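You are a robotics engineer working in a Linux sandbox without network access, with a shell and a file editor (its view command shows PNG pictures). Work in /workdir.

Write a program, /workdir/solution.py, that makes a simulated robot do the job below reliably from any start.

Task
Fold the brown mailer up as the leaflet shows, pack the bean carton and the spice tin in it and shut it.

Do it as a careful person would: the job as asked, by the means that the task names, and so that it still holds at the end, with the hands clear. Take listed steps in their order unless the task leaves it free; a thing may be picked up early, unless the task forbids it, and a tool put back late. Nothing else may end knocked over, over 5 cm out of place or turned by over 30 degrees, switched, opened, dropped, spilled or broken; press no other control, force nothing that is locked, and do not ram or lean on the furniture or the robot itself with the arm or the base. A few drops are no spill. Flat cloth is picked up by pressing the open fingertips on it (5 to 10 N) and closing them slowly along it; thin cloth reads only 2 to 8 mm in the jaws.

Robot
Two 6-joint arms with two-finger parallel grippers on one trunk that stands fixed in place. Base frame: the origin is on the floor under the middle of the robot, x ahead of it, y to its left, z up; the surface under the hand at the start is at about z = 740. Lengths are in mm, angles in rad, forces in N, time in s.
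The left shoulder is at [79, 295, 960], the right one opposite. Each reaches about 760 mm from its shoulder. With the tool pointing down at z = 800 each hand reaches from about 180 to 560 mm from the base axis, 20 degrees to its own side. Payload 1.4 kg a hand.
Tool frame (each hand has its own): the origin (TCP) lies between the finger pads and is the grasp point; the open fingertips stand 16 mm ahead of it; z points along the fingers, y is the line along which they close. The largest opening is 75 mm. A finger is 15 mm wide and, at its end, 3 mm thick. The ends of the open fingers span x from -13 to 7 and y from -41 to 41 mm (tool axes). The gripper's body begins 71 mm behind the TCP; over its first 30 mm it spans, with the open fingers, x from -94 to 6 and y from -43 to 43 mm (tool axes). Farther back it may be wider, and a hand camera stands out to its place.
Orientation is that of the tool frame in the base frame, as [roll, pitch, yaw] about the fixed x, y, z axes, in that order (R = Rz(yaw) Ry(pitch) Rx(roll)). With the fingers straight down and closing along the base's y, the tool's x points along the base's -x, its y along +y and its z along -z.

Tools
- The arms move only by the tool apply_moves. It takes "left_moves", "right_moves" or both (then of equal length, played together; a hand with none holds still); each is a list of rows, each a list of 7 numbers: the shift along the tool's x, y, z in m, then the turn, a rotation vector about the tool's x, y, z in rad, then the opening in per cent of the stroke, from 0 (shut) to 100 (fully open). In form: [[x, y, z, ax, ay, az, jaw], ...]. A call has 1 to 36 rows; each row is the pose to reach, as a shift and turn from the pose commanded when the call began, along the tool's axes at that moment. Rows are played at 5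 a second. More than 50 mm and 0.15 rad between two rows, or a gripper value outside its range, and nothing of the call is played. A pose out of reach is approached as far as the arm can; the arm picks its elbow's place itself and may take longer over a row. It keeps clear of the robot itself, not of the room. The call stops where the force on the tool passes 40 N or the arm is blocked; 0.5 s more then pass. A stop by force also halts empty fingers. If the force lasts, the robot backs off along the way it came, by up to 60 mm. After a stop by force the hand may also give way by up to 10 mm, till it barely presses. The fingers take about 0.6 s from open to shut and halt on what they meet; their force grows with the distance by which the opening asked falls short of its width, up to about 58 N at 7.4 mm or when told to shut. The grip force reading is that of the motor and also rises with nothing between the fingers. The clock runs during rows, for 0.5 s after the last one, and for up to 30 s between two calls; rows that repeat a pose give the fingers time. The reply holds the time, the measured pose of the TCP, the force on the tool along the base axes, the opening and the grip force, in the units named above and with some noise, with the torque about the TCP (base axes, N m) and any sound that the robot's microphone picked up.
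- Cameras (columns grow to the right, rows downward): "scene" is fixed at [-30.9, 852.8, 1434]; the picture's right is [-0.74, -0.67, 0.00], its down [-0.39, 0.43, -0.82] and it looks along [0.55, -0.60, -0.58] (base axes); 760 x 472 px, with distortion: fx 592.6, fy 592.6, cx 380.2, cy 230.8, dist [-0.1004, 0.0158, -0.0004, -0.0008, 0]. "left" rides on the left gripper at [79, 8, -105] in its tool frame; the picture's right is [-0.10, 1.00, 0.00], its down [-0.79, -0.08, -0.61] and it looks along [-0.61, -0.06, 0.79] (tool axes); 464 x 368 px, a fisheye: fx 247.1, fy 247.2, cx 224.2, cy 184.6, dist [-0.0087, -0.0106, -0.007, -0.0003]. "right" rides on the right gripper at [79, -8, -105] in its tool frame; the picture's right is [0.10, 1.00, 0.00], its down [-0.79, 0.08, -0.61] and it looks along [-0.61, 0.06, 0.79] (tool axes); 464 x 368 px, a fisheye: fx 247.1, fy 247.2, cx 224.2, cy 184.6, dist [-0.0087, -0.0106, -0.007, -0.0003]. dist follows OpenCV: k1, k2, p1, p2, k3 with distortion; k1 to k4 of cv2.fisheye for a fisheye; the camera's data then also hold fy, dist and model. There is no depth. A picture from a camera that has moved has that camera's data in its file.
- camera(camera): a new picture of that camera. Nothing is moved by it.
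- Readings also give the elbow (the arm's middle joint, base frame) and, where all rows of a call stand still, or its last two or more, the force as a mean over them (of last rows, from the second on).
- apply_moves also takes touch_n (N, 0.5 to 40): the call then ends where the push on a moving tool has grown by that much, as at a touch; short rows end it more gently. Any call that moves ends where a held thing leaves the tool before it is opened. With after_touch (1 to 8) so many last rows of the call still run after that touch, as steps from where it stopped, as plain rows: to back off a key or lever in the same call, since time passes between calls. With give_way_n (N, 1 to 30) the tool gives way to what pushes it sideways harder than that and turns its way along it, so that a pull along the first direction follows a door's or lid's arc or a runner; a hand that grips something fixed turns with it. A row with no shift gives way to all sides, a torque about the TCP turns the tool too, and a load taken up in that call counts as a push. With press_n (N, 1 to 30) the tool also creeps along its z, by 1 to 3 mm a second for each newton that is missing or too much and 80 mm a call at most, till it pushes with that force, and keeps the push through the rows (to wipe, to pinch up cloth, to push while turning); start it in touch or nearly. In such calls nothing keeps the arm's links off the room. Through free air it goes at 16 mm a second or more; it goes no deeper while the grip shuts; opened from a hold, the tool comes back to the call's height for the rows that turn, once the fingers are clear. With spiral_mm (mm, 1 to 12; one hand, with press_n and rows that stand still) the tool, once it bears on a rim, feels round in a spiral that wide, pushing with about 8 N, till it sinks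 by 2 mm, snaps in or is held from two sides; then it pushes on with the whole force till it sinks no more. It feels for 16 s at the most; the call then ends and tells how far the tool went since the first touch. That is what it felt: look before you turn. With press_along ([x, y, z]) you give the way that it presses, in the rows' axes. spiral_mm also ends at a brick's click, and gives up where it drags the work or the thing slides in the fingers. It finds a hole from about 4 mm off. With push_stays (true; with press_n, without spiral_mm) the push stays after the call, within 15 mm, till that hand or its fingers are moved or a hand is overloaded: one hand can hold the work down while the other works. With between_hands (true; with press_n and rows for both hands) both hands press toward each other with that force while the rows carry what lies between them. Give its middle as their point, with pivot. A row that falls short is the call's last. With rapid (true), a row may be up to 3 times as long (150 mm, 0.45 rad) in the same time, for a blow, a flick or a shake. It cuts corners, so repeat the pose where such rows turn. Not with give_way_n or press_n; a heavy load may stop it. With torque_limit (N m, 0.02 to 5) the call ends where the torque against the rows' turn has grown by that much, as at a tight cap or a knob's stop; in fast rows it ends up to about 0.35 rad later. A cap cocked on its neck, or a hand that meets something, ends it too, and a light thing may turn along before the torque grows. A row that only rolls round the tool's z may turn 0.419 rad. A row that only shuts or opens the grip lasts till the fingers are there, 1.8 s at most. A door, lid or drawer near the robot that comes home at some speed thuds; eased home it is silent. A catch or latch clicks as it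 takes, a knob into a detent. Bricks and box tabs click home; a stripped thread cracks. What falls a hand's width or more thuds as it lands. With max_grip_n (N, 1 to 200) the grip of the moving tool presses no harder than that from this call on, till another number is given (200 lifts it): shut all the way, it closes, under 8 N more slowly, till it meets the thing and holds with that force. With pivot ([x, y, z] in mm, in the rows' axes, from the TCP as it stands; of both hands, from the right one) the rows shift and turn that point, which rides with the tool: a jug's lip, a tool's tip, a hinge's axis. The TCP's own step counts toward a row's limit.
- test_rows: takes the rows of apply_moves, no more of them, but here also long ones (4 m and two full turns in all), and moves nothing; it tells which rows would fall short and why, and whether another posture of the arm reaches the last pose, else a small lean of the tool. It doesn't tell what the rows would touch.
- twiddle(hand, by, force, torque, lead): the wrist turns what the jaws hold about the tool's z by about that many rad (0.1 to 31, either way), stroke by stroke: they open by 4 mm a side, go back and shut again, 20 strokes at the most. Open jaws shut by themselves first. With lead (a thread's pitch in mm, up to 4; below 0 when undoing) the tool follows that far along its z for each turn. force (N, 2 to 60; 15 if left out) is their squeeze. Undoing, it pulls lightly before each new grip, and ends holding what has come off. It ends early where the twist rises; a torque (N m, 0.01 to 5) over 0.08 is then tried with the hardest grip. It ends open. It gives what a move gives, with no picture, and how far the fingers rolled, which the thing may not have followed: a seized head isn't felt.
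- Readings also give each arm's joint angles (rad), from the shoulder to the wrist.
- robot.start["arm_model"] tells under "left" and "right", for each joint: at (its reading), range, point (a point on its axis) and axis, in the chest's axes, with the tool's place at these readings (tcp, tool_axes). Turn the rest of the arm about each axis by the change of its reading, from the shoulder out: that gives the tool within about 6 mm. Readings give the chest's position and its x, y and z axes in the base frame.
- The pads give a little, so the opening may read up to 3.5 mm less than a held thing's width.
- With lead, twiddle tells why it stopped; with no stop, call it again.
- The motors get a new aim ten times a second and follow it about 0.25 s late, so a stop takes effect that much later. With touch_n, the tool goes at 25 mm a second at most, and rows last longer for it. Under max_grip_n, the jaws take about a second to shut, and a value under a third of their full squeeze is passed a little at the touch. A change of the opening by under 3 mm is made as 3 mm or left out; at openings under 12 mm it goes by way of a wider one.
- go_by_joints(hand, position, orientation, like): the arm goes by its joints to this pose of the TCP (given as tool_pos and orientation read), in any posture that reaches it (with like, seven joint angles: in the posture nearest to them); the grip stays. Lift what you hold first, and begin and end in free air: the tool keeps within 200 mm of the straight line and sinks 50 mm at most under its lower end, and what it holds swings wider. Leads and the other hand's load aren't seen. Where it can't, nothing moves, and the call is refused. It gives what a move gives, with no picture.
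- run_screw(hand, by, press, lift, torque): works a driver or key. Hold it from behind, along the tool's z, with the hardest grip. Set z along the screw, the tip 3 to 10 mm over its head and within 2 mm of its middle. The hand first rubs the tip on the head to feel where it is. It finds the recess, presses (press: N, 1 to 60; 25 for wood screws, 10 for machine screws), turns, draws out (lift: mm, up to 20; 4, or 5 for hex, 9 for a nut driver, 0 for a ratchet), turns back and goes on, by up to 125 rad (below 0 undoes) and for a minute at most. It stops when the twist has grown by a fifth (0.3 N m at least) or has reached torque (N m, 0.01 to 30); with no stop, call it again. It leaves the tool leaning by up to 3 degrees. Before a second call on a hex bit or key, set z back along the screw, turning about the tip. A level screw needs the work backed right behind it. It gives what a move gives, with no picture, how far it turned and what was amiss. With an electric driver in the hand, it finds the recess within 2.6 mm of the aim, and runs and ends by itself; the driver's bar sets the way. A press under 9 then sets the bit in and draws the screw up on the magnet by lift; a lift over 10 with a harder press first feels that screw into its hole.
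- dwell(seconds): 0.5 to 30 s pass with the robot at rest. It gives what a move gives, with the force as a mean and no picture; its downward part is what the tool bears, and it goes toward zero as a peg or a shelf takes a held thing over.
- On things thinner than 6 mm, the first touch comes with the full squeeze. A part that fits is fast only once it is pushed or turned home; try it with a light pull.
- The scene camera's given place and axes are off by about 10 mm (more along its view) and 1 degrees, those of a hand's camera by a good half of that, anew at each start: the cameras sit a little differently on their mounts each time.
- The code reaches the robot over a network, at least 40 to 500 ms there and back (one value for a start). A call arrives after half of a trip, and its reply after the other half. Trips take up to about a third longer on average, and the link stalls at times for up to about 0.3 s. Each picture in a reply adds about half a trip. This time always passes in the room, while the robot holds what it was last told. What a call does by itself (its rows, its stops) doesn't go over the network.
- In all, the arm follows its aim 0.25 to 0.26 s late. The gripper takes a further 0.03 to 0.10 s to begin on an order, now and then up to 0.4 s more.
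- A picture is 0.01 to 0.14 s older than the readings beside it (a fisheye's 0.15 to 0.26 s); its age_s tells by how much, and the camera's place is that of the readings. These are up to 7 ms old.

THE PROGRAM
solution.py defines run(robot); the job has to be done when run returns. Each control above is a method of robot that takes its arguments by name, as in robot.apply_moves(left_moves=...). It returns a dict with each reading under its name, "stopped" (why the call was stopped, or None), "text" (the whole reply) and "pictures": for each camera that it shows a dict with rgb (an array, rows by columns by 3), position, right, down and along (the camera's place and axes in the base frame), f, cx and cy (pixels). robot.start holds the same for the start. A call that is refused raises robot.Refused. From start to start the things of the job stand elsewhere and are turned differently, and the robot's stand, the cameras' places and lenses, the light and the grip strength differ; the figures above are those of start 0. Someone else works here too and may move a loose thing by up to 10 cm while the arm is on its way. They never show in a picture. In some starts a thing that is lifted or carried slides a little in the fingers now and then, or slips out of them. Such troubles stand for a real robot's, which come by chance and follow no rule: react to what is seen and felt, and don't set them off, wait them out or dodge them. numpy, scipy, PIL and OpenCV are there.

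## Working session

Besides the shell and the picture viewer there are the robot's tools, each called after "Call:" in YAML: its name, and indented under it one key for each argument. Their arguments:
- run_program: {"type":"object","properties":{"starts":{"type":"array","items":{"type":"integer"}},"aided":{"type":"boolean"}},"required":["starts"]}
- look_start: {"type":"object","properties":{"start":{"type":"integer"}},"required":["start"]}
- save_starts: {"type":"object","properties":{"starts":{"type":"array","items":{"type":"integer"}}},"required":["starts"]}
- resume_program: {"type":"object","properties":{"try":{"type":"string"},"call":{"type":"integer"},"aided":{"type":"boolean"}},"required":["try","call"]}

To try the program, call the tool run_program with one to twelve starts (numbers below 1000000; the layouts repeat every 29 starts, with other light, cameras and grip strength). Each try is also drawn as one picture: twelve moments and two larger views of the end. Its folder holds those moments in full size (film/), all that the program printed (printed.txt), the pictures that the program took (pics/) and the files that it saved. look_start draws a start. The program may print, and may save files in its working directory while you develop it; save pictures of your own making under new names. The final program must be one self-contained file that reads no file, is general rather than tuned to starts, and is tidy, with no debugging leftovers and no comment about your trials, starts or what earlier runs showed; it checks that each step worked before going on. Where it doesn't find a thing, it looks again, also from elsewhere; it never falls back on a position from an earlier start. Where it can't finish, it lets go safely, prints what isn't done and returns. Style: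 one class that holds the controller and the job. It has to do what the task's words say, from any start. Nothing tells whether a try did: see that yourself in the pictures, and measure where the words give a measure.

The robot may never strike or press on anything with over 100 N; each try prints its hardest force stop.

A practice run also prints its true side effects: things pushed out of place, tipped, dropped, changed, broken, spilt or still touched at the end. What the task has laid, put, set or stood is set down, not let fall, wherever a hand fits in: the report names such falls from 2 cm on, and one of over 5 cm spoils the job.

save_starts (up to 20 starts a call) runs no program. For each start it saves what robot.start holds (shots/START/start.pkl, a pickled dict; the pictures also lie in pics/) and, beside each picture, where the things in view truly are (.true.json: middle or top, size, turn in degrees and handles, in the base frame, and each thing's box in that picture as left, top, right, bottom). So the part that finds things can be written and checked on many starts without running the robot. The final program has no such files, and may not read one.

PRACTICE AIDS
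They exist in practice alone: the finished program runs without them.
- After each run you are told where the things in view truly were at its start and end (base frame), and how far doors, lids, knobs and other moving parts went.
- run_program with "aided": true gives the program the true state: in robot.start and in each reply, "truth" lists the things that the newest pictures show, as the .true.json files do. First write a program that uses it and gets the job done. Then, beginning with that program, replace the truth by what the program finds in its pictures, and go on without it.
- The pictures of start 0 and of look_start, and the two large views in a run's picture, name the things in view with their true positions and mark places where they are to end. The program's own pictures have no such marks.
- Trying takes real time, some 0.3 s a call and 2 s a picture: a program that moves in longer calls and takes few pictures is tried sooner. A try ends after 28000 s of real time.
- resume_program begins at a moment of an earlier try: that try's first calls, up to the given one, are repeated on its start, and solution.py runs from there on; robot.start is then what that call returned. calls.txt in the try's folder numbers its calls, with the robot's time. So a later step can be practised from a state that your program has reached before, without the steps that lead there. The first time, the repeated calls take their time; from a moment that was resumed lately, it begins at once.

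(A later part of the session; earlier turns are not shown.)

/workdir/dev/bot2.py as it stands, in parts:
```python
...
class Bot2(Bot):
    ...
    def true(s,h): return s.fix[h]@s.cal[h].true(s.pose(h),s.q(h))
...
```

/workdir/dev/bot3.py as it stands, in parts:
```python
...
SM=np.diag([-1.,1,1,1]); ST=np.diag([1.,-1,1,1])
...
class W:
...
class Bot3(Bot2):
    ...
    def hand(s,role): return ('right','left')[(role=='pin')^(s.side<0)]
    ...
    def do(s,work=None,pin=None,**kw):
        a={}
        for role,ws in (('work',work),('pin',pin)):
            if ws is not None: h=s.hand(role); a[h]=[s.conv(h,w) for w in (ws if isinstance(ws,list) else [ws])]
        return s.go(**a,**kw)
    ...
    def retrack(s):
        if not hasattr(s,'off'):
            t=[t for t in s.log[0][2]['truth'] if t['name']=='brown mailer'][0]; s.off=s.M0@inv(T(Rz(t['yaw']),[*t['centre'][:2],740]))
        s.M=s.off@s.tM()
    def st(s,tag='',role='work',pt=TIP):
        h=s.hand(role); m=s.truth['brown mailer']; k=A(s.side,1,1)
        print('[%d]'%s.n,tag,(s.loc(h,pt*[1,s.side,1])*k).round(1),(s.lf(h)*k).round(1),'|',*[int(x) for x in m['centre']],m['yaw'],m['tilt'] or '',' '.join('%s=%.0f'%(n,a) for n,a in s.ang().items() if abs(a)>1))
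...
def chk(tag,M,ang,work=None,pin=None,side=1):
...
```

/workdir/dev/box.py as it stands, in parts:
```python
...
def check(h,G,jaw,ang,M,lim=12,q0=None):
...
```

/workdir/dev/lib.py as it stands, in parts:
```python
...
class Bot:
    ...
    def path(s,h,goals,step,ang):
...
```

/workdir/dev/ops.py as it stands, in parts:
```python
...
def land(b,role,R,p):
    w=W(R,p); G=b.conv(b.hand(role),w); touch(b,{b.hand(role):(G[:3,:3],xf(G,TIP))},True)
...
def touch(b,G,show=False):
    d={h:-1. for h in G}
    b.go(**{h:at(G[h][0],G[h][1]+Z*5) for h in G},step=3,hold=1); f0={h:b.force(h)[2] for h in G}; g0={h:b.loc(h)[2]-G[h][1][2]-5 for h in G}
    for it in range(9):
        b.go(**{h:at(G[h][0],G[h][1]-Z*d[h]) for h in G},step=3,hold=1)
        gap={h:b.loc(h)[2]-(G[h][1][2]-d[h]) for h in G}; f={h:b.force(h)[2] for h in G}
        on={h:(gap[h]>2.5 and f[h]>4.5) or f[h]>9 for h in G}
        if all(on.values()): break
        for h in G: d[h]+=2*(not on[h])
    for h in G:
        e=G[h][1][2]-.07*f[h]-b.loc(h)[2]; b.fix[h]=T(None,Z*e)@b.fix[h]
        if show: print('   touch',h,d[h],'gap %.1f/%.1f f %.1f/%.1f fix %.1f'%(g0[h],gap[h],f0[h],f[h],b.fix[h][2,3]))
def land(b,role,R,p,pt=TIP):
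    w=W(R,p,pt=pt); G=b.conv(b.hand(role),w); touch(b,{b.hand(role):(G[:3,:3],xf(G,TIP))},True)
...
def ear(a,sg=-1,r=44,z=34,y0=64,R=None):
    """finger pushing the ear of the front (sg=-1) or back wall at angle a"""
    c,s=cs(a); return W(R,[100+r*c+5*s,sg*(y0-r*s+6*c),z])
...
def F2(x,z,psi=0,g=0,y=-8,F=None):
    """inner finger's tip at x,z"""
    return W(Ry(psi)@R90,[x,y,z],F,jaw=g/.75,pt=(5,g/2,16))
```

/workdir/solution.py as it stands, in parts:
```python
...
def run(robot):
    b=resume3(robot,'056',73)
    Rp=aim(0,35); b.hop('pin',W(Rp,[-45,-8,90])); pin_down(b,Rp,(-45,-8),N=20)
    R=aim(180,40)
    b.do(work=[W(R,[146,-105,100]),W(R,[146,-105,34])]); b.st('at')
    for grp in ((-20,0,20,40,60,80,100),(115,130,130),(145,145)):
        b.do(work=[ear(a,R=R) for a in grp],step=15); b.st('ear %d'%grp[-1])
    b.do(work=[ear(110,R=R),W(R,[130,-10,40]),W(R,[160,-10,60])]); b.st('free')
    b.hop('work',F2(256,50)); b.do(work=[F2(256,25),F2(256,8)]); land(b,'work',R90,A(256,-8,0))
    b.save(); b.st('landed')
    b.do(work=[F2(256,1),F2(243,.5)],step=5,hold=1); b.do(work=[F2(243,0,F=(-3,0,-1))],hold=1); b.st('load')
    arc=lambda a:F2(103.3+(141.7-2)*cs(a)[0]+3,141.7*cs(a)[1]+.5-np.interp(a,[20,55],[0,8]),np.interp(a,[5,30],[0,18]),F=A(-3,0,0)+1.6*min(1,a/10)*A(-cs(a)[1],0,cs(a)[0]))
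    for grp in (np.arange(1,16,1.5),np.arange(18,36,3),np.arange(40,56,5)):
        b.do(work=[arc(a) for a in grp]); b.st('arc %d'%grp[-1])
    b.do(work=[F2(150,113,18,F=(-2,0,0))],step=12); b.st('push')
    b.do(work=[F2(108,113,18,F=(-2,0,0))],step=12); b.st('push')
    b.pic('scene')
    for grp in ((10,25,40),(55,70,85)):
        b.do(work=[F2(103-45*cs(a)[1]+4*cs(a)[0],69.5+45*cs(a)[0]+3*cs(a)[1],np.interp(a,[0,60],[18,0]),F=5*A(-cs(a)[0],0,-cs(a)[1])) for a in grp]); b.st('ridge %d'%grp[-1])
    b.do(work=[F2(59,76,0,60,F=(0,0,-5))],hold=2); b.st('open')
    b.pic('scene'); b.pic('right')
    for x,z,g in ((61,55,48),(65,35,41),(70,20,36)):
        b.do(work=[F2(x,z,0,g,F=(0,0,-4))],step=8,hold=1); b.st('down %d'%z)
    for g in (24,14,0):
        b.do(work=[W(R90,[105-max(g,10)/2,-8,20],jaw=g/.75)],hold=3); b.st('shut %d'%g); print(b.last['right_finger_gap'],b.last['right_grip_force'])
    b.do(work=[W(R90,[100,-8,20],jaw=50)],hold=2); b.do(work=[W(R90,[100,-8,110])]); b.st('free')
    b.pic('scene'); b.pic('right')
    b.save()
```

Call:
resume_program:
  try: "056_start12"
  call: 73
  aided: true

```text
start 12: the program ran to its end; ended at 184 s after 44 calls; force stops 0; side effects: sampler is still touched; picture: runs/062_start12/film.png
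truly, at the start (base frame, mm): brown mailer middle [376.0, -12.0, 741.0], turned -94.0 degrees; bean carton middle [499.0, 350.0, 751.0], turned -21.0 degrees; brown mailer inside top [380.0, -13.0, 743.0], turned -94.0 degrees; spice tin middle [559.0, -252.0, 749.0], turned -167.0 degrees; brown mailer right inner wall middle [361.0, -223.0, 741.0], turned to 0.0 degrees (shut 90.0, open 0.0); brown mailer right wall top middle [364.0, -187.0, 741.0], turned to 0.0 degrees (shut 90.0, open 0.0); brown mailer right outer wall middle [367.0, -149.0, 741.0], turned to 0.0 degrees (shut 90.0, open 0.0); brown mailer right front ear middle [273.0, -133.0, 741.0], turned to -0.0 degrees (shut 90.0, open 0.0); brown mailer left inner wall middle [391.0, 199.0, 741.0], turned to 0.0 degrees (shut 90.0, open 0.0); brown mailer right back ear middle [461.0, -146.0, 741.0], turned to 0.0 degrees (shut 90.0, open 0.0); brown mailer left wall top middle [388.0, 162.0, 741.0], turned to 0.0 degrees (shut 90.0, open 0.0); brown mailer left front ear middle [291.0, 122.0, 741.0], turned to -0.0 degrees (shut 90.0, open 0.0)
truly, at the end (base frame, mm): brown mailer middle [397.0, -13.0, 741.0], turned -86.0 degrees; bean carton middle [499.0, 350.0, 751.0], turned -21.0 degrees; brown mailer inside top [401.0, -13.0, 743.0], turned -86.0 degrees; spice tin middle [559.0, -252.0, 749.0], turned -167.0 degrees; brown mailer front wall middle [329.0, -18.0, 775.0], turned to 79.8 degrees (shut 90.0, open 0.0); brown mailer left outer wall middle [387.0, 124.0, 742.0], turned to 0.5 degrees (shut 90.0, open 0.0); brown mailer right front ear middle [339.0, -145.0, 774.0], turned to 0.8 degrees (shut 90.0, open 0.0); brown mailer left front ear middle [312.0, 107.0, 772.0], turned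 to -18.6 degrees (shut 90.0, open 0.0); brown mailer back wall middle [492.0, -6.0, 741.0], turned to -0.0 degrees (shut 90.0, open 0.0); brown mailer left wall top middle [384.0, 162.0, 742.0], turned to -0.0 degrees (shut 90.0, open 0.0); brown mailer left back ear middle [482.0, 121.0, 742.0], turned to 1.1 degrees (shut 90.0, open 0.0); brown mailer right outer wall middle [407.0, -150.0, 741.0], turned to -0.0 degrees (shut 90.0, open 0.0); brown mailer right wall top middle [409.0, -187.0, 742.0], turned to 0.4 degrees (shut 90.0, open 0.0); brown mailer left inner wall middle [382.0, 198.0, 742.0], turned to -0.0 degrees (shut 90.0, open 0.0); brown mailer right inner wall middle [412.0, -224.0, 742.0], turned to 0.0 degrees (shut 90.0, open 0.0); brown mailer right back ear middle [500.0, -133.0, 742.0], turned to 0.1 degrees (shut 90.0, open 0.0)
truly, parts that move: brown mailer right inner wall turns from 90 (shut) to 0 (open) degrees: 0 at the start, 0 to 0 on the way, 0 at the end; brown mailer right wall top turns from 90 (shut) to 0 (open) degrees: 0 at the start, 0 to 3.5 on the way, 0.4 at the end; brown mailer right outer wall turns from 90 (shut) to 0 (open) degrees: 0 at the start, -4.4 to 0.1 on the way, -0 at the end; brown mailer right front ear turns from 90 (shut) to 0 (open) degrees: -0 at the start, -37.7 to 22.5 on the way, 0.8 at the end; brown mailer left inner wall turns from 90 (shut) to 0 (open) degrees: 0 at the start, 0 to 0 on the way, -0 at the end; brown mailer right back ear turns from 90 (shut) to 0 (open) degrees: 0 at the start, 0 to 0.1 on the way, 0.1 at the end; brown mailer left wall top turns from 90 (shut) to 0 (open) degrees: 0 at the start, 0 to 0 on the way, -0 at the end; brown mailer left front ear turns from 90 (shut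) to 0 (open) degrees: -0 at the start, -37.7 to -0 on the way, -18.6 at the end
   touch left 7.0 gap 2.3/3.7 f 1.2/7.7 fix 2.8
[83] at [ 149.7 -111.2   33.3] [0.6 0.1 0.7] | 380 -17 741 -93.0  fearR=-19 fearL=-19 front=84
[84] ear 100 [119.7 -47.8  25.1] [13.1 -7.7  5.8] | 382 -16 743 -92.0 1 topR=3 outerR=-4 fearR=22 fearL=-19 outerL=1 front=104 bearL=1
[85] ear 130 [105.1 -52.6  24.9] [19.2 -3.3 13.4] | 383 -15 743 -92.0 1 topR=4 outerR=-4 fearR=22 fearL=-19 outerL=1 front=105 bearL=1
[86] ear 145 [ 99.6 -53.1  24. ] [22.1 -1.  17.3] | 385 -9 743 -92.0 1 topR=3 outerR=-3 fearR=21 fearL=-19 outerL=1 front=103 bearL=1
[87] free [160.   -6.9  56.3] [-1.2 -0.8 -1.7] | 397 -13 741 -86.0  topR=1 fearR=2 fearL=-19 front=85 bearL=1
   touch right 5.0 gap 0.2/1.8 f 0.8/14.9 fix 2.2
[94] landed [255.9  -9.8  -1. ] [ 0.9 -4.7 14.9] | 397 -13 741 -86.0  topR=1 fearR=2 fearL=-19 front=84 bearL=1
[96] load [243.4  -7.    1.4] [ 3.3 -1.   1.2] | 397 -13 741 -86.0  fearR=2 fearL=-19 front=84 bearL=1
[97] arc 14 [233.5  -3.3  38.1] [-0.1  0.3 -2. ] | 397 -13 741 -86.0  fearR=2 fearL=-19 front=84 bearL=1
[98] arc 33 [216.3  -4.6  77.7] [ 0.7  0.5 -1.5] | 397 -13 741 -86.0  fearR=2 fearL=-19 front=84 bearL=1
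[99] arc 55 [174.   -5.1 115. ] [ 0.9  0.2 -1.2] | 397 -13 741 -86.0  fearR=2 fearL=-19 front=84 bearL=1
[100] push [144.2  -7.7 116.5] [ 1.2 -1.8 -0.3] | 397 -13 741 -86.0  fearR=2 fearL=-19 front=84 bearL=1
[101] push [102.3 -10.  115.9] [ 1.6 -2.8  0.2] | 397 -13 741 -86.0  fearR=2 fearL=-19 front=84 bearL=1
[103] ridge 40 [ 60.4  -7.4 109.4] [ 2.1 -1.5  1. ] | 397 -13 741 -86.0  fearR=2 fearL=-19 front=84 bearL=1
[104] ridge 85 [ 59.3 -14.6  74.8] [1.1 0.5 1.4] | 397 -13 741 -86.0  fearR=2 fearL=-19 front=84 bearL=1
[105] open [ 96.8 -17.5  71.2] [-1.8  2.  -0.6] | 397 -13 741 -86.0  fearR=2 fearL=-19 front=84 bearL=1
[108] down 55 [ 90.6 -13.3  53.2] [ 0.2 -0.6  1.4] | 397 -13 741 -86.0  fearR=2 fearL=-19 front=84 bearL=1
[109] down 35 [ 90.8 -14.2  32.8] [ 0.4 -1.4  1.1] | 397 -13 741 -86.0  fearR=2 fearL=-19 front=84 bearL=1
[110] down 20 [ 92.7 -14.4  18.5] [-0.4  1.3  1.1] | 397 -13 741 -86.0  fearL=-19 front=80 bearL=1
[111] shut 24 [ 94.9 -10.4  19.1] [-1.8  1.2 -1.2] | 397 -13 741 -86.0  fearL=-19 front=80 bearL=1
26.2 0.0
[112] shut 14 [98.9 -9.9 19.3] [-1.5  1.2 -1.1] | 397 -13 741 -86.0  fearL=-19 front=80 bearL=1
13.7 0.0
[113] shut 0 [101.1  -9.9  19.1] [-1.7  1.3 -1.1] | 397 -13 741 -86.0  fearL=-19 front=80 bearL=1
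0.0 15.3
[115] free [ 97.5  -2.2 110.4] [-0.1  0.6 -0.9] | 397 -13 741 -86.0  fearL=-19 front=80 bearL=1
```

```bash
cd /workdir; python - <<'E'
import re
s=open('solution.py').read()
a=s.index("    R=aim(180,40)"); z=s.index("    b.hop('work',F2(256,50))")
s=s[:a]+'''    R=aim(150,44)
    b.do(work=[W(R,[142,-100,100]),W(R,[142,-100,20]),W(R,[142,-100,6])]); land(b,'work',R,A(142,-100,-3)); b.do(work=W(R,[142,-100,13]),hold=1); b.st('at')
    for grp in ((-20,0,20,40),(60,80,100),(115,130,130),(145,145),(155,155)):
        b.do(work=[ear(a,R=R,z=14) for a in grp],step=12); b.st('ear %d'%grp[-1])
    b.do(work=[ear(110,R=R,z=16),W(R,[130,-10,25]),W(R,[160,-10,60])]); b.st('free')
    b.retrack()
'''+s[z:]
s=s.replace("b.do(work=[F2(59,76,0,60,F=(0,0,-5))],hold=2)","b.do(work=[F2(59,76,0,60,F=(0,0,-5))],hold=2,step=8)")
open('solution.py','w').write(s)
E
```

```text
(no output)
```

Call:
resume_program:
  try: "056_start12"
  call: 73
  aided: true

```text
start 12: the program crashed; ended at 132 s after 10 calls; force stops 1, the hardest at 43 N; side effects: sampler is still touched; picture: runs/063_start12/film.png
truly, at the start (base frame, mm): brown mailer middle [376.0, -12.0, 741.0], turned -94.0 degrees; bean carton middle [499.0, 350.0, 751.0], turned -21.0 degrees; brown mailer inside top [380.0, -13.0, 743.0], turned -94.0 degrees; spice tin middle [559.0, -252.0, 749.0], turned -167.0 degrees; brown mailer right inner wall middle [361.0, -223.0, 741.0], turned to 0.0 degrees (shut 90.0, open 0.0); brown mailer right wall top middle [364.0, -187.0, 741.0], turned to 0.0 degrees (shut 90.0, open 0.0); brown mailer right outer wall middle [367.0, -149.0, 741.0], turned to 0.0 degrees (shut 90.0, open 0.0); brown mailer right front ear middle [273.0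, -133.0, 741.0], turned to -0.0 degrees (shut 90.0, open 0.0); brown mailer left inner wall middle [391.0, 199.0, 741.0], turned to 0.0 degrees (shut 90.0, open 0.0); brown mailer right back ear middle [461.0, -146.0, 741.0], turned to 0.0 degrees (shut 90.0, open 0.0); brown mailer left wall top middle [388.0, 162.0, 741.0], turned to 0.0 degrees (shut 90.0, open 0.0); brown mailer left front ear middle [291.0, 122.0, 741.0], turned to -0.0 degrees (shut 90.0, open 0.0)
truly, at the end (base frame, mm): brown mailer middle [380.0, -17.0, 741.0], turned -93.0 degrees; bean carton middle [499.0, 350.0, 751.0], turned -21.0 degrees; brown mailer inside top [384.0, -18.0, 743.0], turned -93.0 degrees; spice tin middle [559.0, -252.0, 749.0], turned -167.0 degrees; brown mailer right front ear middle [300.0, -140.0, 773.0], turned to -18.6 degrees (shut 90.0, open 0.0); brown mailer front wall middle [315.0, -14.0, 775.0], turned to 83.6 degrees (shut 90.0, open 0.0); brown mailer left outer wall middle [387.0, 120.0, 742.0], turned to 0.0 degrees (shut 90.0, open 0.0); brown mailer left front ear middle [312.0, 112.0, 773.0], turned to -18.6 degrees (shut 90.0, open 0.0); brown mailer back wall middle [475.0, -22.0, 741.0], turned to -0.0 degrees (shut 90.0, open 0.0); brown mailer left wall top middle [389.0, 157.0, 742.0], turned to 0.0 degrees (shut 90.0, open 0.0); brown mailer right outer wall middle [373.0, -155.0, 741.0], turned to -0.0 degrees (shut 90.0, open 0.0); brown mailer right wall top middle [371.0, -192.0, 742.0], turned to 0.0 degrees (shut 90.0, open 0.0); brown mailer left back ear middle [480.0, 105.0, 742.0], turned to 0.1 degrees (shut 90.0, open 0.0); brown mailer right inner wall middle [369.0, -229.0, 742.0], turned to 0.0 degrees (shut 90.0, open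 0.0); brown mailer left inner wall middle [390.0, 194.0, 742.0], turned to -0.0 degrees (shut 90.0, open 0.0); brown mailer lid middle [569.0, -27.0, 741.0], turned to -0.0 degrees (shut 90.0, open 0.0)
truly, parts that move: brown mailer right inner wall turns from 90 (shut) to 0 (open) degrees: 0 at the start, 0 to 0 on the way, 0 at the end; brown mailer right wall top turns from 90 (shut) to 0 (open) degrees: 0 at the start, 0 to 0 on the way, 0 at the end; brown mailer right outer wall turns from 90 (shut) to 0 (open) degrees: 0 at the start, 0 to 0 on the way, -0 at the end; brown mailer right front ear turns from 90 (shut) to 0 (open) degrees: -0 at the start, -18.6 to -0 on the way, -18.6 at the end; brown mailer left inner wall turns from 90 (shut) to 0 (open) degrees: 0 at the start, 0 to 0 on the way, -0 at the end; brown mailer right back ear turns from 90 (shut) to 0 (open) degrees: 0 at the start, 0 to 0.1 on the way, 0.1 at the end; brown mailer left wall top turns from 90 (shut) to 0 (open) degrees: 0 at the start, 0 to 0 on the way, 0 at the end; brown mailer left front ear turns from 90 (shut) to 0 (open) degrees: -0 at the start, -18.6 to -0 on the way, -18.6 at the end
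   touch left 7.0 gap 2.3/3.7 f 1.2/8.6 fix 2.7
  [83] ['stopped in row 8 (right hand): the force on the tool passed its limit at 43 N (the readings are from after the']
Traceback (most recent call last):
  File "solution.py", line 7, in run
    b.do(work=[W(R,[142,-100,100]),W(R,[142,-100,20]),W(R,[142,-100,6])]); land(b,'work',R,A(142,-100,-3)); b.do(work=W(R,[142,-100,13]),hold=1); b.st('at')
    ~~~~^^^^^^^^^^^^^^^^^^^^^^^^^^^^^^^^^^^^^^^^^^^^^^^^^^^^^^^^^^^^^^^^^
  File "/workdir/dev/bot3.py", line 22, in do
    return s.go(**a,**kw)
           ~~~~^^^^^^^^^^
  File "/workdir/dev/bot2.py", line 22, in go
    return s.move(**a,**kw)
           ~~~~~~^^^^^^^^^^
  File "/workdir/dev/lib.py", line 131, in move
    if 'touch_n' not in kw: s.save(); raise RuntimeError(r['stopped'])
                                      ^^^^^^^^^^^^^^^^^^^^^^^^^^^^^^^^
RuntimeError: stopped in row 8 (right hand): the force on the tool passed its limit at 43 N (the readings are from after the stop); the commanded pose is now the measured one
```

```bash
cd /workdir; ls runs/063_start12 runs/063_start12/film; python - <<'E'
import sys; sys.path.insert(0,'/workdir/dev')
from ops import *
L=pickle.load(open('/workdir/runs/063_start12/log.pkl','rb'))
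for n,kw,r,c in L[-2:]:
    print(r['text'][:1500]); print(c['right'])
rows=np.array(L[-1][1]['right_moves']); print(rows[:,:3]*1000)
E
```

```text
runs/063_start12:
calls.txt
film
film.png
log.pkl
printed.txt
solution.py
state.pkl

runs/063_start12/film:
00_114s.png
01_114s.png
02_121s.png
03_121s.png
04_121s.png
05_121s.png
06_128s.png
07_128s.png
08_128s.png
09_128s.png
10_132s.png
11_132s.png
t: 129.4
left_tool_pos: [370.1, 37.0, 758.0]
left_orientation: [-3.079, 0.632, 1.593]
left_wrist_force: [0.8, 0.1, 20.4]
left_torque: [-0.04, 0.01, -0.01]
left_finger_gap: 0.0
left_grip_force: 42.1
left_joint angles: [0.56, 0.648, 0.0, 1.974, 0.195, 1.018, -0.915]
left_elbow: [211.8, 204.9, 1170.8]
right_tool_pos: [290.3, -86.8, 868.7]
right_orientation: [-3.131, 0.599, -1.606]
right_wrist_force: [1.9, 0.6, -0.7]
right_torque: [0.02, -0.03, -0.05]
right_finger_gap: 0.0
right_grip_force: 0.1
right_joint angles: [0.602, 0.028, 0.0, 2.3, 0.421, 1.108, -0.836]
right_elbow: [83.1, -284.1, 1224.0]
left joints allow a turn about the tool's z of: [1.047, -3.142]
chest position: [-0.3, 0.0, 959.8]
chest axes: [[1.0, 0.0, 0.0003], [0.0, 1.0, 0.0], [-0.0003, 0.0, 1.0]]
[[ -0.02  -1.     0.02 288.58]
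 [ -0.82   0.03   0.57 -86.02]
 [ -0.57  -0.01  -0.82 871.04]
 [  0.     0.     0.     1.  ]]
t: 132.2
left_tool_pos: [371.5, 34.3, 760.6]
left_orientation: [-3.084, 0.649, 1.585]
left_wrist_force: [-1.9, 2.0, 6.9]
left_torque: [0.03, -0.04, -0.04]
left_finger_gap: 0.0
left_grip_force: 41.4
left_joint angles: [0.56, 0.642, 0.0, 1.974, 0.187, 1.004, -0.916]
left_elbow: [211.1, 205.1, 1171.2]
right_tool_pos: [251.7, -163.6, 757.3]
right_orientation: [3.077, 0.728, -2.166]
right_wrist_force: [-2.0, -0.5, 2.0]
right_torque: [-0.01, -0.05, -0.04]
right_finger_gap: 0.0
right_grip_force: 0.2
right_joint angles: [0.398, 0.213, 0.0, 2.96, -0.642, 1.14, -0.466]
right_elbow: [130.1, -271.0, 1217.8]
right joints allow a turn about the tool's z of: [0.0, -0.698]
chest position: [-0.3, 0.1, 959.8]
chest axes: [[1.0, 0.0001, 0.0002], [-0.0001, 1.0, 0.0], [-0.0002, 0.0, 1.0]]
stops so far: 1, the hardest at 43 N
stopped in row 8 (right hand): the force on the tool passed its limit at 43 N (the readings are from after the stop); the commanded pose is now the measured one
[[  -0.37   -0.85    0.38  267.46]
 [  -0.6     0.52    0.6  -157.63]
 [  -0.71   -0.01   -0.71  763.58]
 [   0.      0.      0.      1.  ]]
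[[ 16.65   5.03  -7.93]
 [ 33.31  10.06 -15.86]
 [ 49.96  15.1  -23.78]
 [ 66.62  20.13 -31.71]
 [ 81.84  19.89  -9.25]
 [ 97.06  19.65  13.21]
 [112.28  19.41  35.67]
 [120.36  19.37  47.53]]
```

View /workdir/runs/063_start12/film.png

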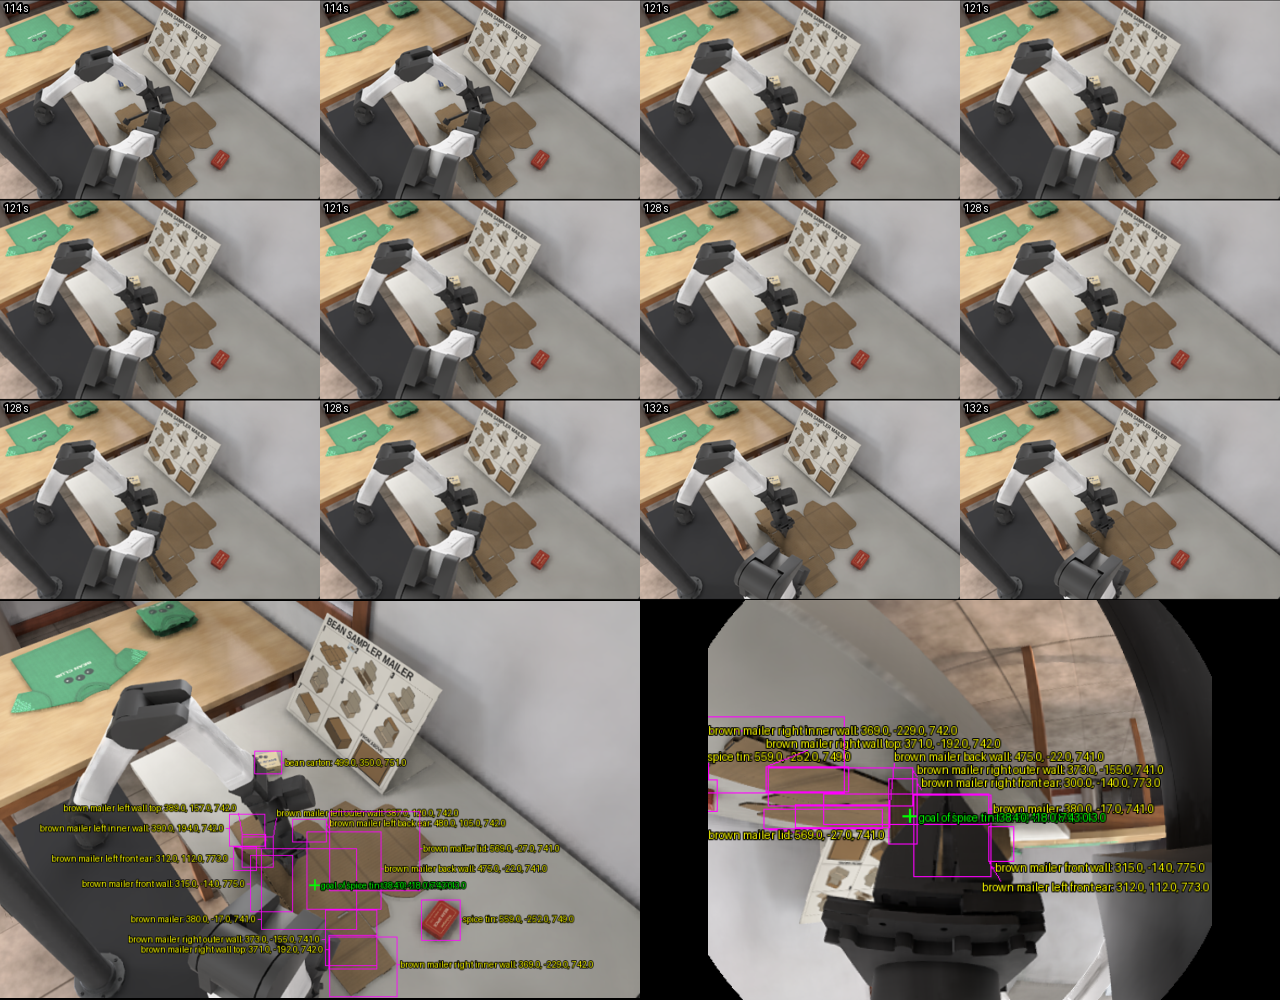

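```bash
cd /workdir; cat >> dev/ops.py <<'E'
_do=Bot3.do
def _cdo(s,work=None,pin=None,**kw):
    ang=s.ang(); seen=set()
    for role,ws in (('work',work),('pin',pin)):
        if ws is None: continue
        h=s.hand(role); ws=ws if isinstance(ws,list) else [ws]
        for w in ws[::-1][::3]:
            G=w.G if s.side>0 else SM@w.G@ST
            for m in BX.check(h,G,w.jaw or 0,ang,s.M,lim=6,q0=s.q(h)).split(' | '):
                if m and not m.startswith(('tip','fing')) and (role,m.split()[0]) not in seen: seen.add((role,m.split()[0])); print('   !',role,m)
    r=_do(s,work,pin,**kw)
    g=BX.gap(s.true('left'),s.true('right'))
    if -500<g<8: print('   ! GAP',g)
    return r
Bot3.do=_cdo
def ROD(psi=58,t=20): return Ry(psi)@aim(90,t)
E
cat > tmp/t.py <<'E'
import sys; sys.path.insert(0,'/workdir/dev')
from ops import *
for xc in (380,420):
  M=T(Rz(-90),[xc,0,740]); print(xc)
  for sg,n in ((-1,'fear'),(1,'bear')):
    for a in (-30,0,45,90,140):
        ang=dict(front=85,back=85,lid=2,fearR=90); ang[n+'R']=a
        chk('%s %d'%(n,a),M,ang,ear(a,sg,z=12,R=ROD()),W(aim(0,35),[-45,-8,2]))
E
python tmp/t.py
```

```text
380
fear -30   work: tip-fearR -1 | fing-fearR -1  pin: tip-base -1 | wrist-lid -4 | wrist-tuck -6 | wrist-wingL 3
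fear 0   work: tip-fearR -1 | fing-fearR -0  pin: tip-base -1 | wrist-lid -4 | wrist-tuck -6 | wrist-wingL 3
fear 45   work: tip-fearR 3  pin: tip-base -1 | wrist-lid -4 | wrist-tuck -6 | wrist-wingL 3
fear 90   work: tip-fearR 2  pin: tip-base -1 | wrist-lid -4 | wrist-tuck -6 | wrist-wingL 3
fear 140   work: tip-fearR 1 | fing-fearR 3  pin: tip-base -1 | wrist-lid -4 | wrist-tuck -6 | wrist-wingL 3
bear -30   work: tip-bearR -1 | fing-bearR -1  pin: tip-base -1 | wrist-lid -4 | wrist-tuck -6 | wrist-wingL 3
bear 0   work: tip-bearR 1 | fing-bearR -1  pin: tip-base -1 | wrist-lid -4 | wrist-tuck -6 | wrist-wingL 3
bear 45   work: tip-bearR 3  pin: tip-base -1 | wrist-lid -4 | wrist-tuck -6 | wrist-wingL 3
bear 90   work: tip-bearR 2  pin: tip-base -1 | wrist-lid -4 | wrist-tuck -6 | wrist-wingL 3
bear 140   work: tip-bearR 1 | fing-bearR 3 | body-wingR 1  pin: tip-base -1 | wrist-lid -4 | wrist-tuck -6 | wrist-wingL 3
420
fear -30   work: tip-fearR -1 | fing-fearR -1  pin: tip-base -1 | wrist-lid -7 | wrist-tuck -8 | wrist-wingL -1
fear 0   work: tip-fearR -1 | fing-fearR -0  pin: tip-base -1 | wrist-lid -7 | wrist-tuck -8 | wrist-wingL -1
fear 45   work: tip-fearR 3  pin: tip-base -1 | wrist-lid -7 | wrist-tuck -8 | wrist-wingL -1
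fear 90   work: tip-fearR 2  pin: tip-base -1 | wrist-lid -7 | wrist-tuck -8 | wrist-wingL -1
fear 140   work: tip-fearR 1 | fing-fearR 3  pin: tip-base -1 | wrist-lid -7 | wrist-tuck -8 | wrist-wingL -1
bear -30   work: tip-bearR -1 | fing-bearR -1  pin: tip-base -1 | wrist-lid -7 | wrist-tuck -8 | wrist-wingL -1
bear 0   work: tip-bearR 1 | fing-bearR -1  pin: tip-base -1 | wrist-lid -7 | wrist-tuck -8 | wrist-wingL -1
bear 45   work: tip-bearR 3  pin: tip-base -1 | wrist-lid -7 | wrist-tuck -8 | wrist-wingL -1
bear 90   work: tip-bearR 2  pin: tip-base -1 | wrist-lid -7 | wrist-tuck -8 | wrist-wingL -1
bear 140   work: tip-bearR 1 | fing-bearR 3 | body-wingR 1  pin: tip-base -1 | wrist-lid -7 | wrist-tuck -8 | wrist-wingL -1
```

```bash
cd /workdir; python - <<'E'
s=open('solution.py').read()
a=s.index("    R=aim(150,44)"); z=s.index("    for grp in ((-20")
s=s[:a]+'''    R=ROD()
    b.do(work=[W(R,[142,-100,110]),W(R,[142,-100,20])],step=15); land(b,'work',R,A(142,-100,-1)); b.do(work=W(R,[142,-100,13]),hold=1); b.st('at')
'''+s[z:]
s=s.replace("Rp=aim(0,35)","Rp=ROD(-30,25)")
open('solution.py','w').write(s)
E
cat > tmp/t.py <<'E'
import sys; sys.path.insert(0,'/workdir/dev')
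from ops import *
M=T(Rz(-90),[400,0,740]); ang=dict(front=85,back=85,lid=2,fearR=90,bearR=90)
for w in (F2(256,1),F2(184,115,18),F2(108,113,18),F2(59,76,0,60),F2(70,20,0,36)): chk('',M,ang,w,W(ROD(-30,25),[-45,-8,2]))
E
python tmp/t.py
```

```text
   pin: tip-base -1 | body-fearL 11
   pin: tip-base -1 | body-fearL 11
   pin: tip-base -1 | body-fearL 11
   pin: tip-base -1 | body-fearL 11
   work: tip-fearR 4 | fing-fearR 4  pin: tip-base -1 | body-fearL 11
```

Call:
resume_program:
  try: "056_start12"
  call: 73
  aided: true

```text
start 12: the program crashed; ended at 133 s after 9 calls; force stops 0; side effects: sampler is still touched; picture: runs/064_start12/film.png
truly, at the start (base frame, mm): brown mailer middle [376.0, -12.0, 741.0], turned -94.0 degrees; bean carton middle [499.0, 350.0, 751.0], turned -21.0 degrees; brown mailer inside top [380.0, -13.0, 743.0], turned -94.0 degrees; spice tin middle [559.0, -252.0, 749.0], turned -167.0 degrees; brown mailer right inner wall middle [361.0, -223.0, 741.0], turned to 0.0 degrees (shut 90.0, open 0.0); brown mailer right wall top middle [364.0, -187.0, 741.0], turned to 0.0 degrees (shut 90.0, open 0.0); brown mailer right outer wall middle [367.0, -149.0, 741.0], turned to 0.0 degrees (shut 90.0, open 0.0); brown mailer right front ear middle [273.0, -133.0, 741.0], turned to -0.0 degrees (shut 90.0, open 0.0); brown mailer left inner wall middle [391.0, 199.0, 741.0], turned to 0.0 degrees (shut 90.0, open 0.0); brown mailer right back ear middle [461.0, -146.0, 741.0], turned to 0.0 degrees (shut 90.0, open 0.0); brown mailer left wall top middle [388.0, 162.0, 741.0], turned to 0.0 degrees (shut 90.0, open 0.0); brown mailer left front ear middle [291.0, 122.0, 741.0], turned to -0.0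 degrees (shut 90.0, open 0.0)
truly, at the end (base frame, mm): brown mailer middle [382.0, -19.0, 741.0], turned -93.0 degrees; bean carton middle [499.0, 350.0, 751.0], turned -21.0 degrees; brown mailer inside top [386.0, -19.0, 743.0], turned -93.0 degrees; spice tin middle [559.0, -252.0, 749.0], turned -167.0 degrees; brown mailer front wall middle [316.0, -16.0, 775.0], turned to 83.6 degrees (shut 90.0, open 0.0); brown mailer right front ear middle [301.0, -142.0, 773.0], turned to -18.6 degrees (shut 90.0, open 0.0); brown mailer left outer wall middle [388.0, 118.0, 742.0], turned to 0.0 degrees (shut 90.0, open 0.0); brown mailer left front ear middle [314.0, 110.0, 773.0], turned to -18.6 degrees (shut 90.0, open 0.0); brown mailer left wall top middle [390.0, 155.0, 742.0], turned to 0.0 degrees (shut 90.0, open 0.0); brown mailer back wall middle [477.0, -24.0, 742.0], turned to 0.0 degrees (shut 90.0, open 0.0); brown mailer left back ear middle [482.0, 103.0, 742.0], turned to 0.1 degrees (shut 90.0, open 0.0); brown mailer right outer wall middle [375.0, -157.0, 741.0], turned to -0.0 degrees (shut 90.0, open 0.0); brown mailer right wall top middle [373.0, -194.0, 742.0], turned to 0.0 degrees (shut 90.0, open 0.0); brown mailer left inner wall middle [392.0, 192.0, 742.0], turned to -0.0 degrees (shut 90.0, open 0.0); brown mailer right inner wall middle [371.0, -231.0, 742.0], turned to 0.0 degrees (shut 90.0, open 0.0); brown mailer lid middle [571.0, -29.0, 742.0], turned to -0.0 degrees (shut 90.0, open 0.0)
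truly, parts that move: brown mailer right inner wall turns from 90 (shut) to 0 (open) degrees: 0 at the start, 0 to 0 on the way, 0 at the end; brown mailer right wall top turns from 90 (shut) to 0 (open) degrees: 0 at the start, 0 to 0 on the way, 0 at the end; brown mailer right outer wall turns from 90 (shut) to 0 (open) degrees: 0 at the start, 0 to 0 on the way, -0 at the end; brown mailer right front ear turns from 90 (shut) to 0 (open) degrees: -0 at the start, -18.6 to -0 on the way, -18.6 at the end; brown mailer left inner wall turns from 90 (shut) to 0 (open) degrees: 0 at the start, 0 to 0 on the way, -0 at the end; brown mailer right back ear turns from 90 (shut) to 0 (open) degrees: 0 at the start, 0 to 0.1 on the way, 0.1 at the end; brown mailer left wall top turns from 90 (shut) to 0 (open) degrees: 0 at the start, 0 to 0 on the way, 0 at the end; brown mailer left front ear turns from 90 (shut) to 0 (open) degrees: -0 at the start, -18.6 to -0 on the way, -18.6 at the end
   touch left 5.0 gap 0.9/3.1 f 1.5/5.5 fix 1.6
   ! work J3 lim 10
  [82] ["right hand out of reach, approached as far as the arm can: row 15 (row 15: the arm would meet the robot's body"]
Traceback (most recent call last):
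  File "solution.py", line 7, in run
    b.do(work=[W(R,[142,-100,110]),W(R,[142,-100,20])],step=15); land(b,'work',R,A(142,-100,-1)); b.do(work=W(R,[142,-100,13]),hold=1); b.st('at')
    ~~~~^^^^^^^^^^^^^^^^^^^^^^^^^^^^^^^^^^^^^^^^^^^^^^^^^^^^^^^
  File "/workdir/dev/ops.py", line 192, in _cdo
    r=_do(s,work,pin,**kw)
  File "/workdir/dev/bot3.py", line 22, in do
    return s.go(**a,**kw)
           ~~~~^^^^^^^^^^
  File "/workdir/dev/bot2.py", line 22, in go
    return s.move(**a,**kw)
           ~~~~~~^^^^^^^^^^
  File "/workdir/dev/lib.py", line 129, in move
    if 'out of reach' in r['text']: s.save(); raise RuntimeError(r['text'][r['text'].find('out of reach')-12:][:400])
                                              ^^^^^^^^^^^^^^^^^^^^^^^^^^^^^^^^^^^^^^^^^^^^^^^^^^^^^^^^^^^^^^^^^^^^^^^
RuntimeError: 
right hand out of reach, approached as far as the arm can: row 15 (row 15: the arm would meet the robot's body; short by 7.0 mm and 0.0 rad)
right joints allow a turn about the tool's z of: [1.571, 0.0]
chest position: [-0.3, 0.0, 959.8]
chest axes: [[1.0, 0.0, 0.0002], [0.0, 1.0, 0.0], [-0.0002, 0.0, 1.0]]
```

```bash
cd /workdir; sed -i 's/    R=ROD()/    R=ROD(58,0)/; s/\[142,-100,/[142,-94,/g; s/A(142,-100,-1)/A(142,-94,-1)/' solution.py; sed -n 3,14p solution.py
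```

```text
def run(robot):
    b=resume3(robot,'056',73)
    Rp=ROD(-30,25); b.hop('pin',W(Rp,[-45,-8,90])); pin_down(b,Rp,(-45,-8),N=20)
    R=ROD(58,0)
    b.do(work=[W(R,[142,-94,110]),W(R,[142,-94,20])],step=15); land(b,'work',R,A(142,-94,-1)); b.do(work=W(R,[142,-94,13]),hold=1); b.st('at')
    for grp in ((-20,0,20,40),(60,80,100),(115,130,130),(145,145),(155,155)):
        b.do(work=[ear(a,R=R,z=14) for a in grp],step=12); b.st('ear %d'%grp[-1])
    b.do(work=[ear(110,R=R,z=16),W(R,[130,-10,25]),W(R,[160,-10,60])]); b.st('free')
    b.retrack()
    b.hop('work',F2(256,50)); b.do(work=[F2(256,25),F2(256,8)]); land(b,'work',R90,A(256,-8,0))
    b.save(); b.st('landed')
    b.do(work=[F2(256,1),F2(243,.5)],step=5,hold=1); b.do(work=[F2(243,0,F=(-3,0,-1))],hold=1); b.st('load')
```

Call:
resume_program:
  try: "056_start12"
  call: 73
  aided: true

```text
start 12: the program ran to its end; ended at 202 s after 53 calls; force stops 0; side effects: sampler is still touched; picture: runs/065_start12/film.png
truly, at the start (base frame, mm): brown mailer middle [376.0, -12.0, 741.0], turned -94.0 degrees; bean carton middle [499.0, 350.0, 751.0], turned -21.0 degrees; brown mailer inside top [380.0, -13.0, 743.0], turned -94.0 degrees; spice tin middle [559.0, -252.0, 749.0], turned -167.0 degrees; brown mailer right inner wall middle [361.0, -223.0, 741.0], turned to 0.0 degrees (shut 90.0, open 0.0); brown mailer right wall top middle [364.0, -187.0, 741.0], turned to 0.0 degrees (shut 90.0, open 0.0); brown mailer right outer wall middle [367.0, -149.0, 741.0], turned to 0.0 degrees (shut 90.0, open 0.0); brown mailer right front ear middle [273.0, -133.0, 741.0], turned to -0.0 degrees (shut 90.0, open 0.0); brown mailer left inner wall middle [391.0,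 199.0, 741.0], turned to 0.0 degrees (shut 90.0, open 0.0); brown mailer right back ear middle [461.0, -146.0, 741.0], turned to 0.0 degrees (shut 90.0, open 0.0); brown mailer left wall top middle [388.0, 162.0, 741.0], turned to 0.0 degrees (shut 90.0, open 0.0); brown mailer left front ear middle [291.0, 122.0, 741.0], turned to -0.0 degrees (shut 90.0, open 0.0)
truly, at the end (base frame, mm): brown mailer middle [389.0, -13.0, 741.0], turned -92.0 degrees; bean carton middle [499.0, 350.0, 751.0], turned -21.0 degrees; brown mailer inside top [393.0, -13.0, 743.0], turned -92.0 degrees; spice tin middle [559.0, -252.0, 749.0], turned -167.0 degrees; brown mailer front wall middle [322.0, -11.0, 775.0], turned to 79.6 degrees (shut 90.0, open 0.0); brown mailer left outer wall middle [393.0, 125.0, 742.0], turned to 0.7 degrees (shut 90.0, open 0.0); brown mailer left front ear middle [316.0, 115.0, 772.0], turned to -19.1 degrees (shut 90.0, open 0.0); brown mailer left wall top middle [394.0, 162.0, 742.0], turned to -0.0 degrees (shut 90.0, open 0.0); brown mailer back wall middle [485.0, -16.0, 741.0], turned to -0.0 degrees (shut 90.0, open 0.0); brown mailer left back ear middle [487.0, 112.0, 742.0], turned to 0.6 degrees (shut 90.0, open 0.0); brown mailer right front ear middle [309.0, -137.0, 772.0], turned to -18.9 degrees (shut 90.0, open 0.0); brown mailer left inner wall middle [395.0, 199.0, 743.0], turned to -0.0 degrees (shut 90.0, open 0.0); brown mailer right outer wall middle [385.0, -150.0, 741.0], turned to -0.0 degrees (shut 90.0, open 0.0); brown mailer right wall top middle [384.0, -188.0, 742.0], turned to 0.0 degrees (shut 90.0, open 0.0); brown mailer right inner wall middle [383.0, -224.0, 742.0], turned to 0.0 degrees (shut 90.0, open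 0.0); brown mailer right back ear middle [480.0, -143.0, 742.0], turned to 0.1 degrees (shut 90.0, open 0.0)
truly, parts that move: brown mailer right inner wall turns from 90 (shut) to 0 (open) degrees: 0 at the start, 0 to 0 on the way, 0 at the end; brown mailer right wall top turns from 90 (shut) to 0 (open) degrees: 0 at the start, 0 to 0 on the way, 0 at the end; brown mailer right outer wall turns from 90 (shut) to 0 (open) degrees: 0 at the start, 0 to 0 on the way, -0 at the end; brown mailer right front ear turns from 90 (shut) to 0 (open) degrees: -0 at the start, -38.2 to -0 on the way, -18.9 at the end; brown mailer left inner wall turns from 90 (shut) to 0 (open) degrees: 0 at the start, 0 to 0 on the way, -0 at the end; brown mailer right back ear turns from 90 (shut) to 0 (open) degrees: 0 at the start, 0 to 0.1 on the way, 0.1 at the end; brown mailer left wall top turns from 90 (shut) to 0 (open) degrees: 0 at the start, 0 to 0 on the way, -0 at the end; brown mailer left front ear turns from 90 (shut) to 0 (open) degrees: -0 at the start, -19.2 to -0 on the way, -19.1 at the end
1.0 gap 40.1/44.0 f 22.6/25.7 fix -46.8
[85] at [140.5 -93.5  14.7] [ 0.5  1.6 -2.2] | 389 -13 741 -92.0  fearR=-19 fearL=-19 front=80
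[86] ear 40 [136.9 -39.5  14.7] [ 0.  -1.9  0.6] | 389 -13 741 -92.0  fearR=-19 fearL=-19 front=80
[87] ear 100 [ 97.1 -22.1  15.3] [-0.2 -2.8  1. ] | 389 -13 741 -92.0  fearR=-19 fearL=-19 front=80
[88] ear 130 [ 75.8 -30.6  13.7] [ 0.   1.5 -1.3] | 389 -13 741 -92.0  fearR=-19 fearL=-19 front=80
[89] ear 145 [ 67.8 -37.6  14.4] [ 0.1  2.9 -3. ] | 389 -13 741 -92.0  fearR=-19 fearL=-19 front=80
[90] ear 155 [ 62.5 -42.2  13.8] [ 0.5  2.2 -1.6] | 389 -13 741 -92.0  fearR=-19 fearL=-19 front=80
[91] free [160.2  -5.5  55.6] [-0.5  0.5 -1.7] | 389 -13 741 -92.0  fearR=-19 fearL=-19 front=80
   touch right 17.0 gap 1.5/1.5 f 1.4/1.3 fix -33.4
[103] landed [255.9 -10.7  -0.1] [0.2 0.  1.3] | 389 -13 741 -92.0  fearR=-19 fearL=-19 front=80
[105] load [236.7  -8.6   1.1] [ 0.4  0.5 -0.3] | 389 -13 741 -92.0  fearR=-19 fearL=-19 front=80
[106] arc 14 [233.2  -4.1  37.7] [-0.5  0.3 -2.2] | 389 -13 741 -92.0  fearR=-19 fearL=-19 front=80
[107] arc 33 [215.4  -5.4  77.8] [ 0.3  0.2 -1.6] | 389 -13 741 -92.0  fearR=-19 fearL=-19 front=80
[108] arc 55 [173.5  -6.7 113.2] [-0.   0.9 -2.4] | 389 -13 741 -92.0  fearR=-19 fearL=-19 front=80
[109] push [143.4  -7.7 116.1] [ 1.2 -2.4 -1.3] | 389 -13 741 -92.0  fearR=-19 fearL=-19 front=80
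[110] push [103.7 -11.2 113.6] [ 1.7 -2.  -0.9] | 389 -13 741 -92.0  fearR=-19 fearL=-19 front=80
[112] ridge 40 [ 62.1  -8.9 108.1] [ 2.8 -1.6 -1. ] | 389 -13 741 -92.0  fearR=-19 fearL=-19 front=80
[113] ridge 85 [ 60.  -14.1  75.4] [ 1.3 -0.3 -0.6] | 389 -13 741 -92.0  fearR=-19 fearL=-19 front=80
[114] open [ 95.6 -15.3  70.9] [-2.2  2.3 -0.6] | 389 -13 741 -92.0  fearR=-19 fearL=-19 front=80
[117] down 55 [ 90.8 -12.9  54. ] [ 0.1 -0.6  1.5] | 389 -13 741 -92.0  fearR=-19 fearL=-19 front=80
[118] down 35 [ 90.8 -13.2  33.1] [-0.2 -0.3 -0.2] | 389 -13 741 -92.0  fearR=-19 fearL=-19 front=80
[119] down 20 [ 91.9 -12.5  18.7] [ 0.  -0.5  1.6] | 389 -13 741 -92.0  fearR=-19 fearL=-19 front=80
[120] shut 24 [94.2 -8.4 19.5] [-1.   1.  -0.7] | 389 -13 741 -92.0  fearR=-19 fearL=-19 front=80
23.9 0.0
[121] shut 14 [99.5 -8.6 18.9] [-2.   1.5 -0.6] | 389 -13 741 -92.0  fearR=-19 fearL=-19 front=80
14.1 0.0
[122] shut 0 [100.9  -8.9  19.7] [-2.   2.  -1.3] | 389 -13 741 -92.0  fearR=-19 fearL=-19 front=80
0.0 11.8
[124] free [ 97.3  -3.4 110.1] [-1.2 -0.1 -1.9] | 389 -13 741 -92.0  fearR=-19 fearL=-19 front=80
```

```bash
cd /workdir; python - <<'E'
s=open('solution.py').read()
a=s.index("    b.do(work=[W(R,[142,-94,110])"); z=s.index("    for grp in ((-20")
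s=s[:a]+'''    b.do(work=[W(R,[175,-104,110]),W(R,[175,-104,20])],step=15); land(b,'work',R,A(175,-104,-1)); b.do(work=[W(R,[175,-104,13]),W(R,[142,-104,13])],hold=1); b.st('at')
'''+s[z:]
open('solution.py','w').write(s)
s=open('dev/ops.py').read()
s=s.replace("        if show: print('   touch',h,d[h],'gap %.1f/%.1f","        assert abs(e)<12,('touch',e)\n        if show: print('   touch',h,d[h],'gap %.1f/%.1f")
open('dev/ops.py','w').write(s)
E
```

```text
(no output)
```

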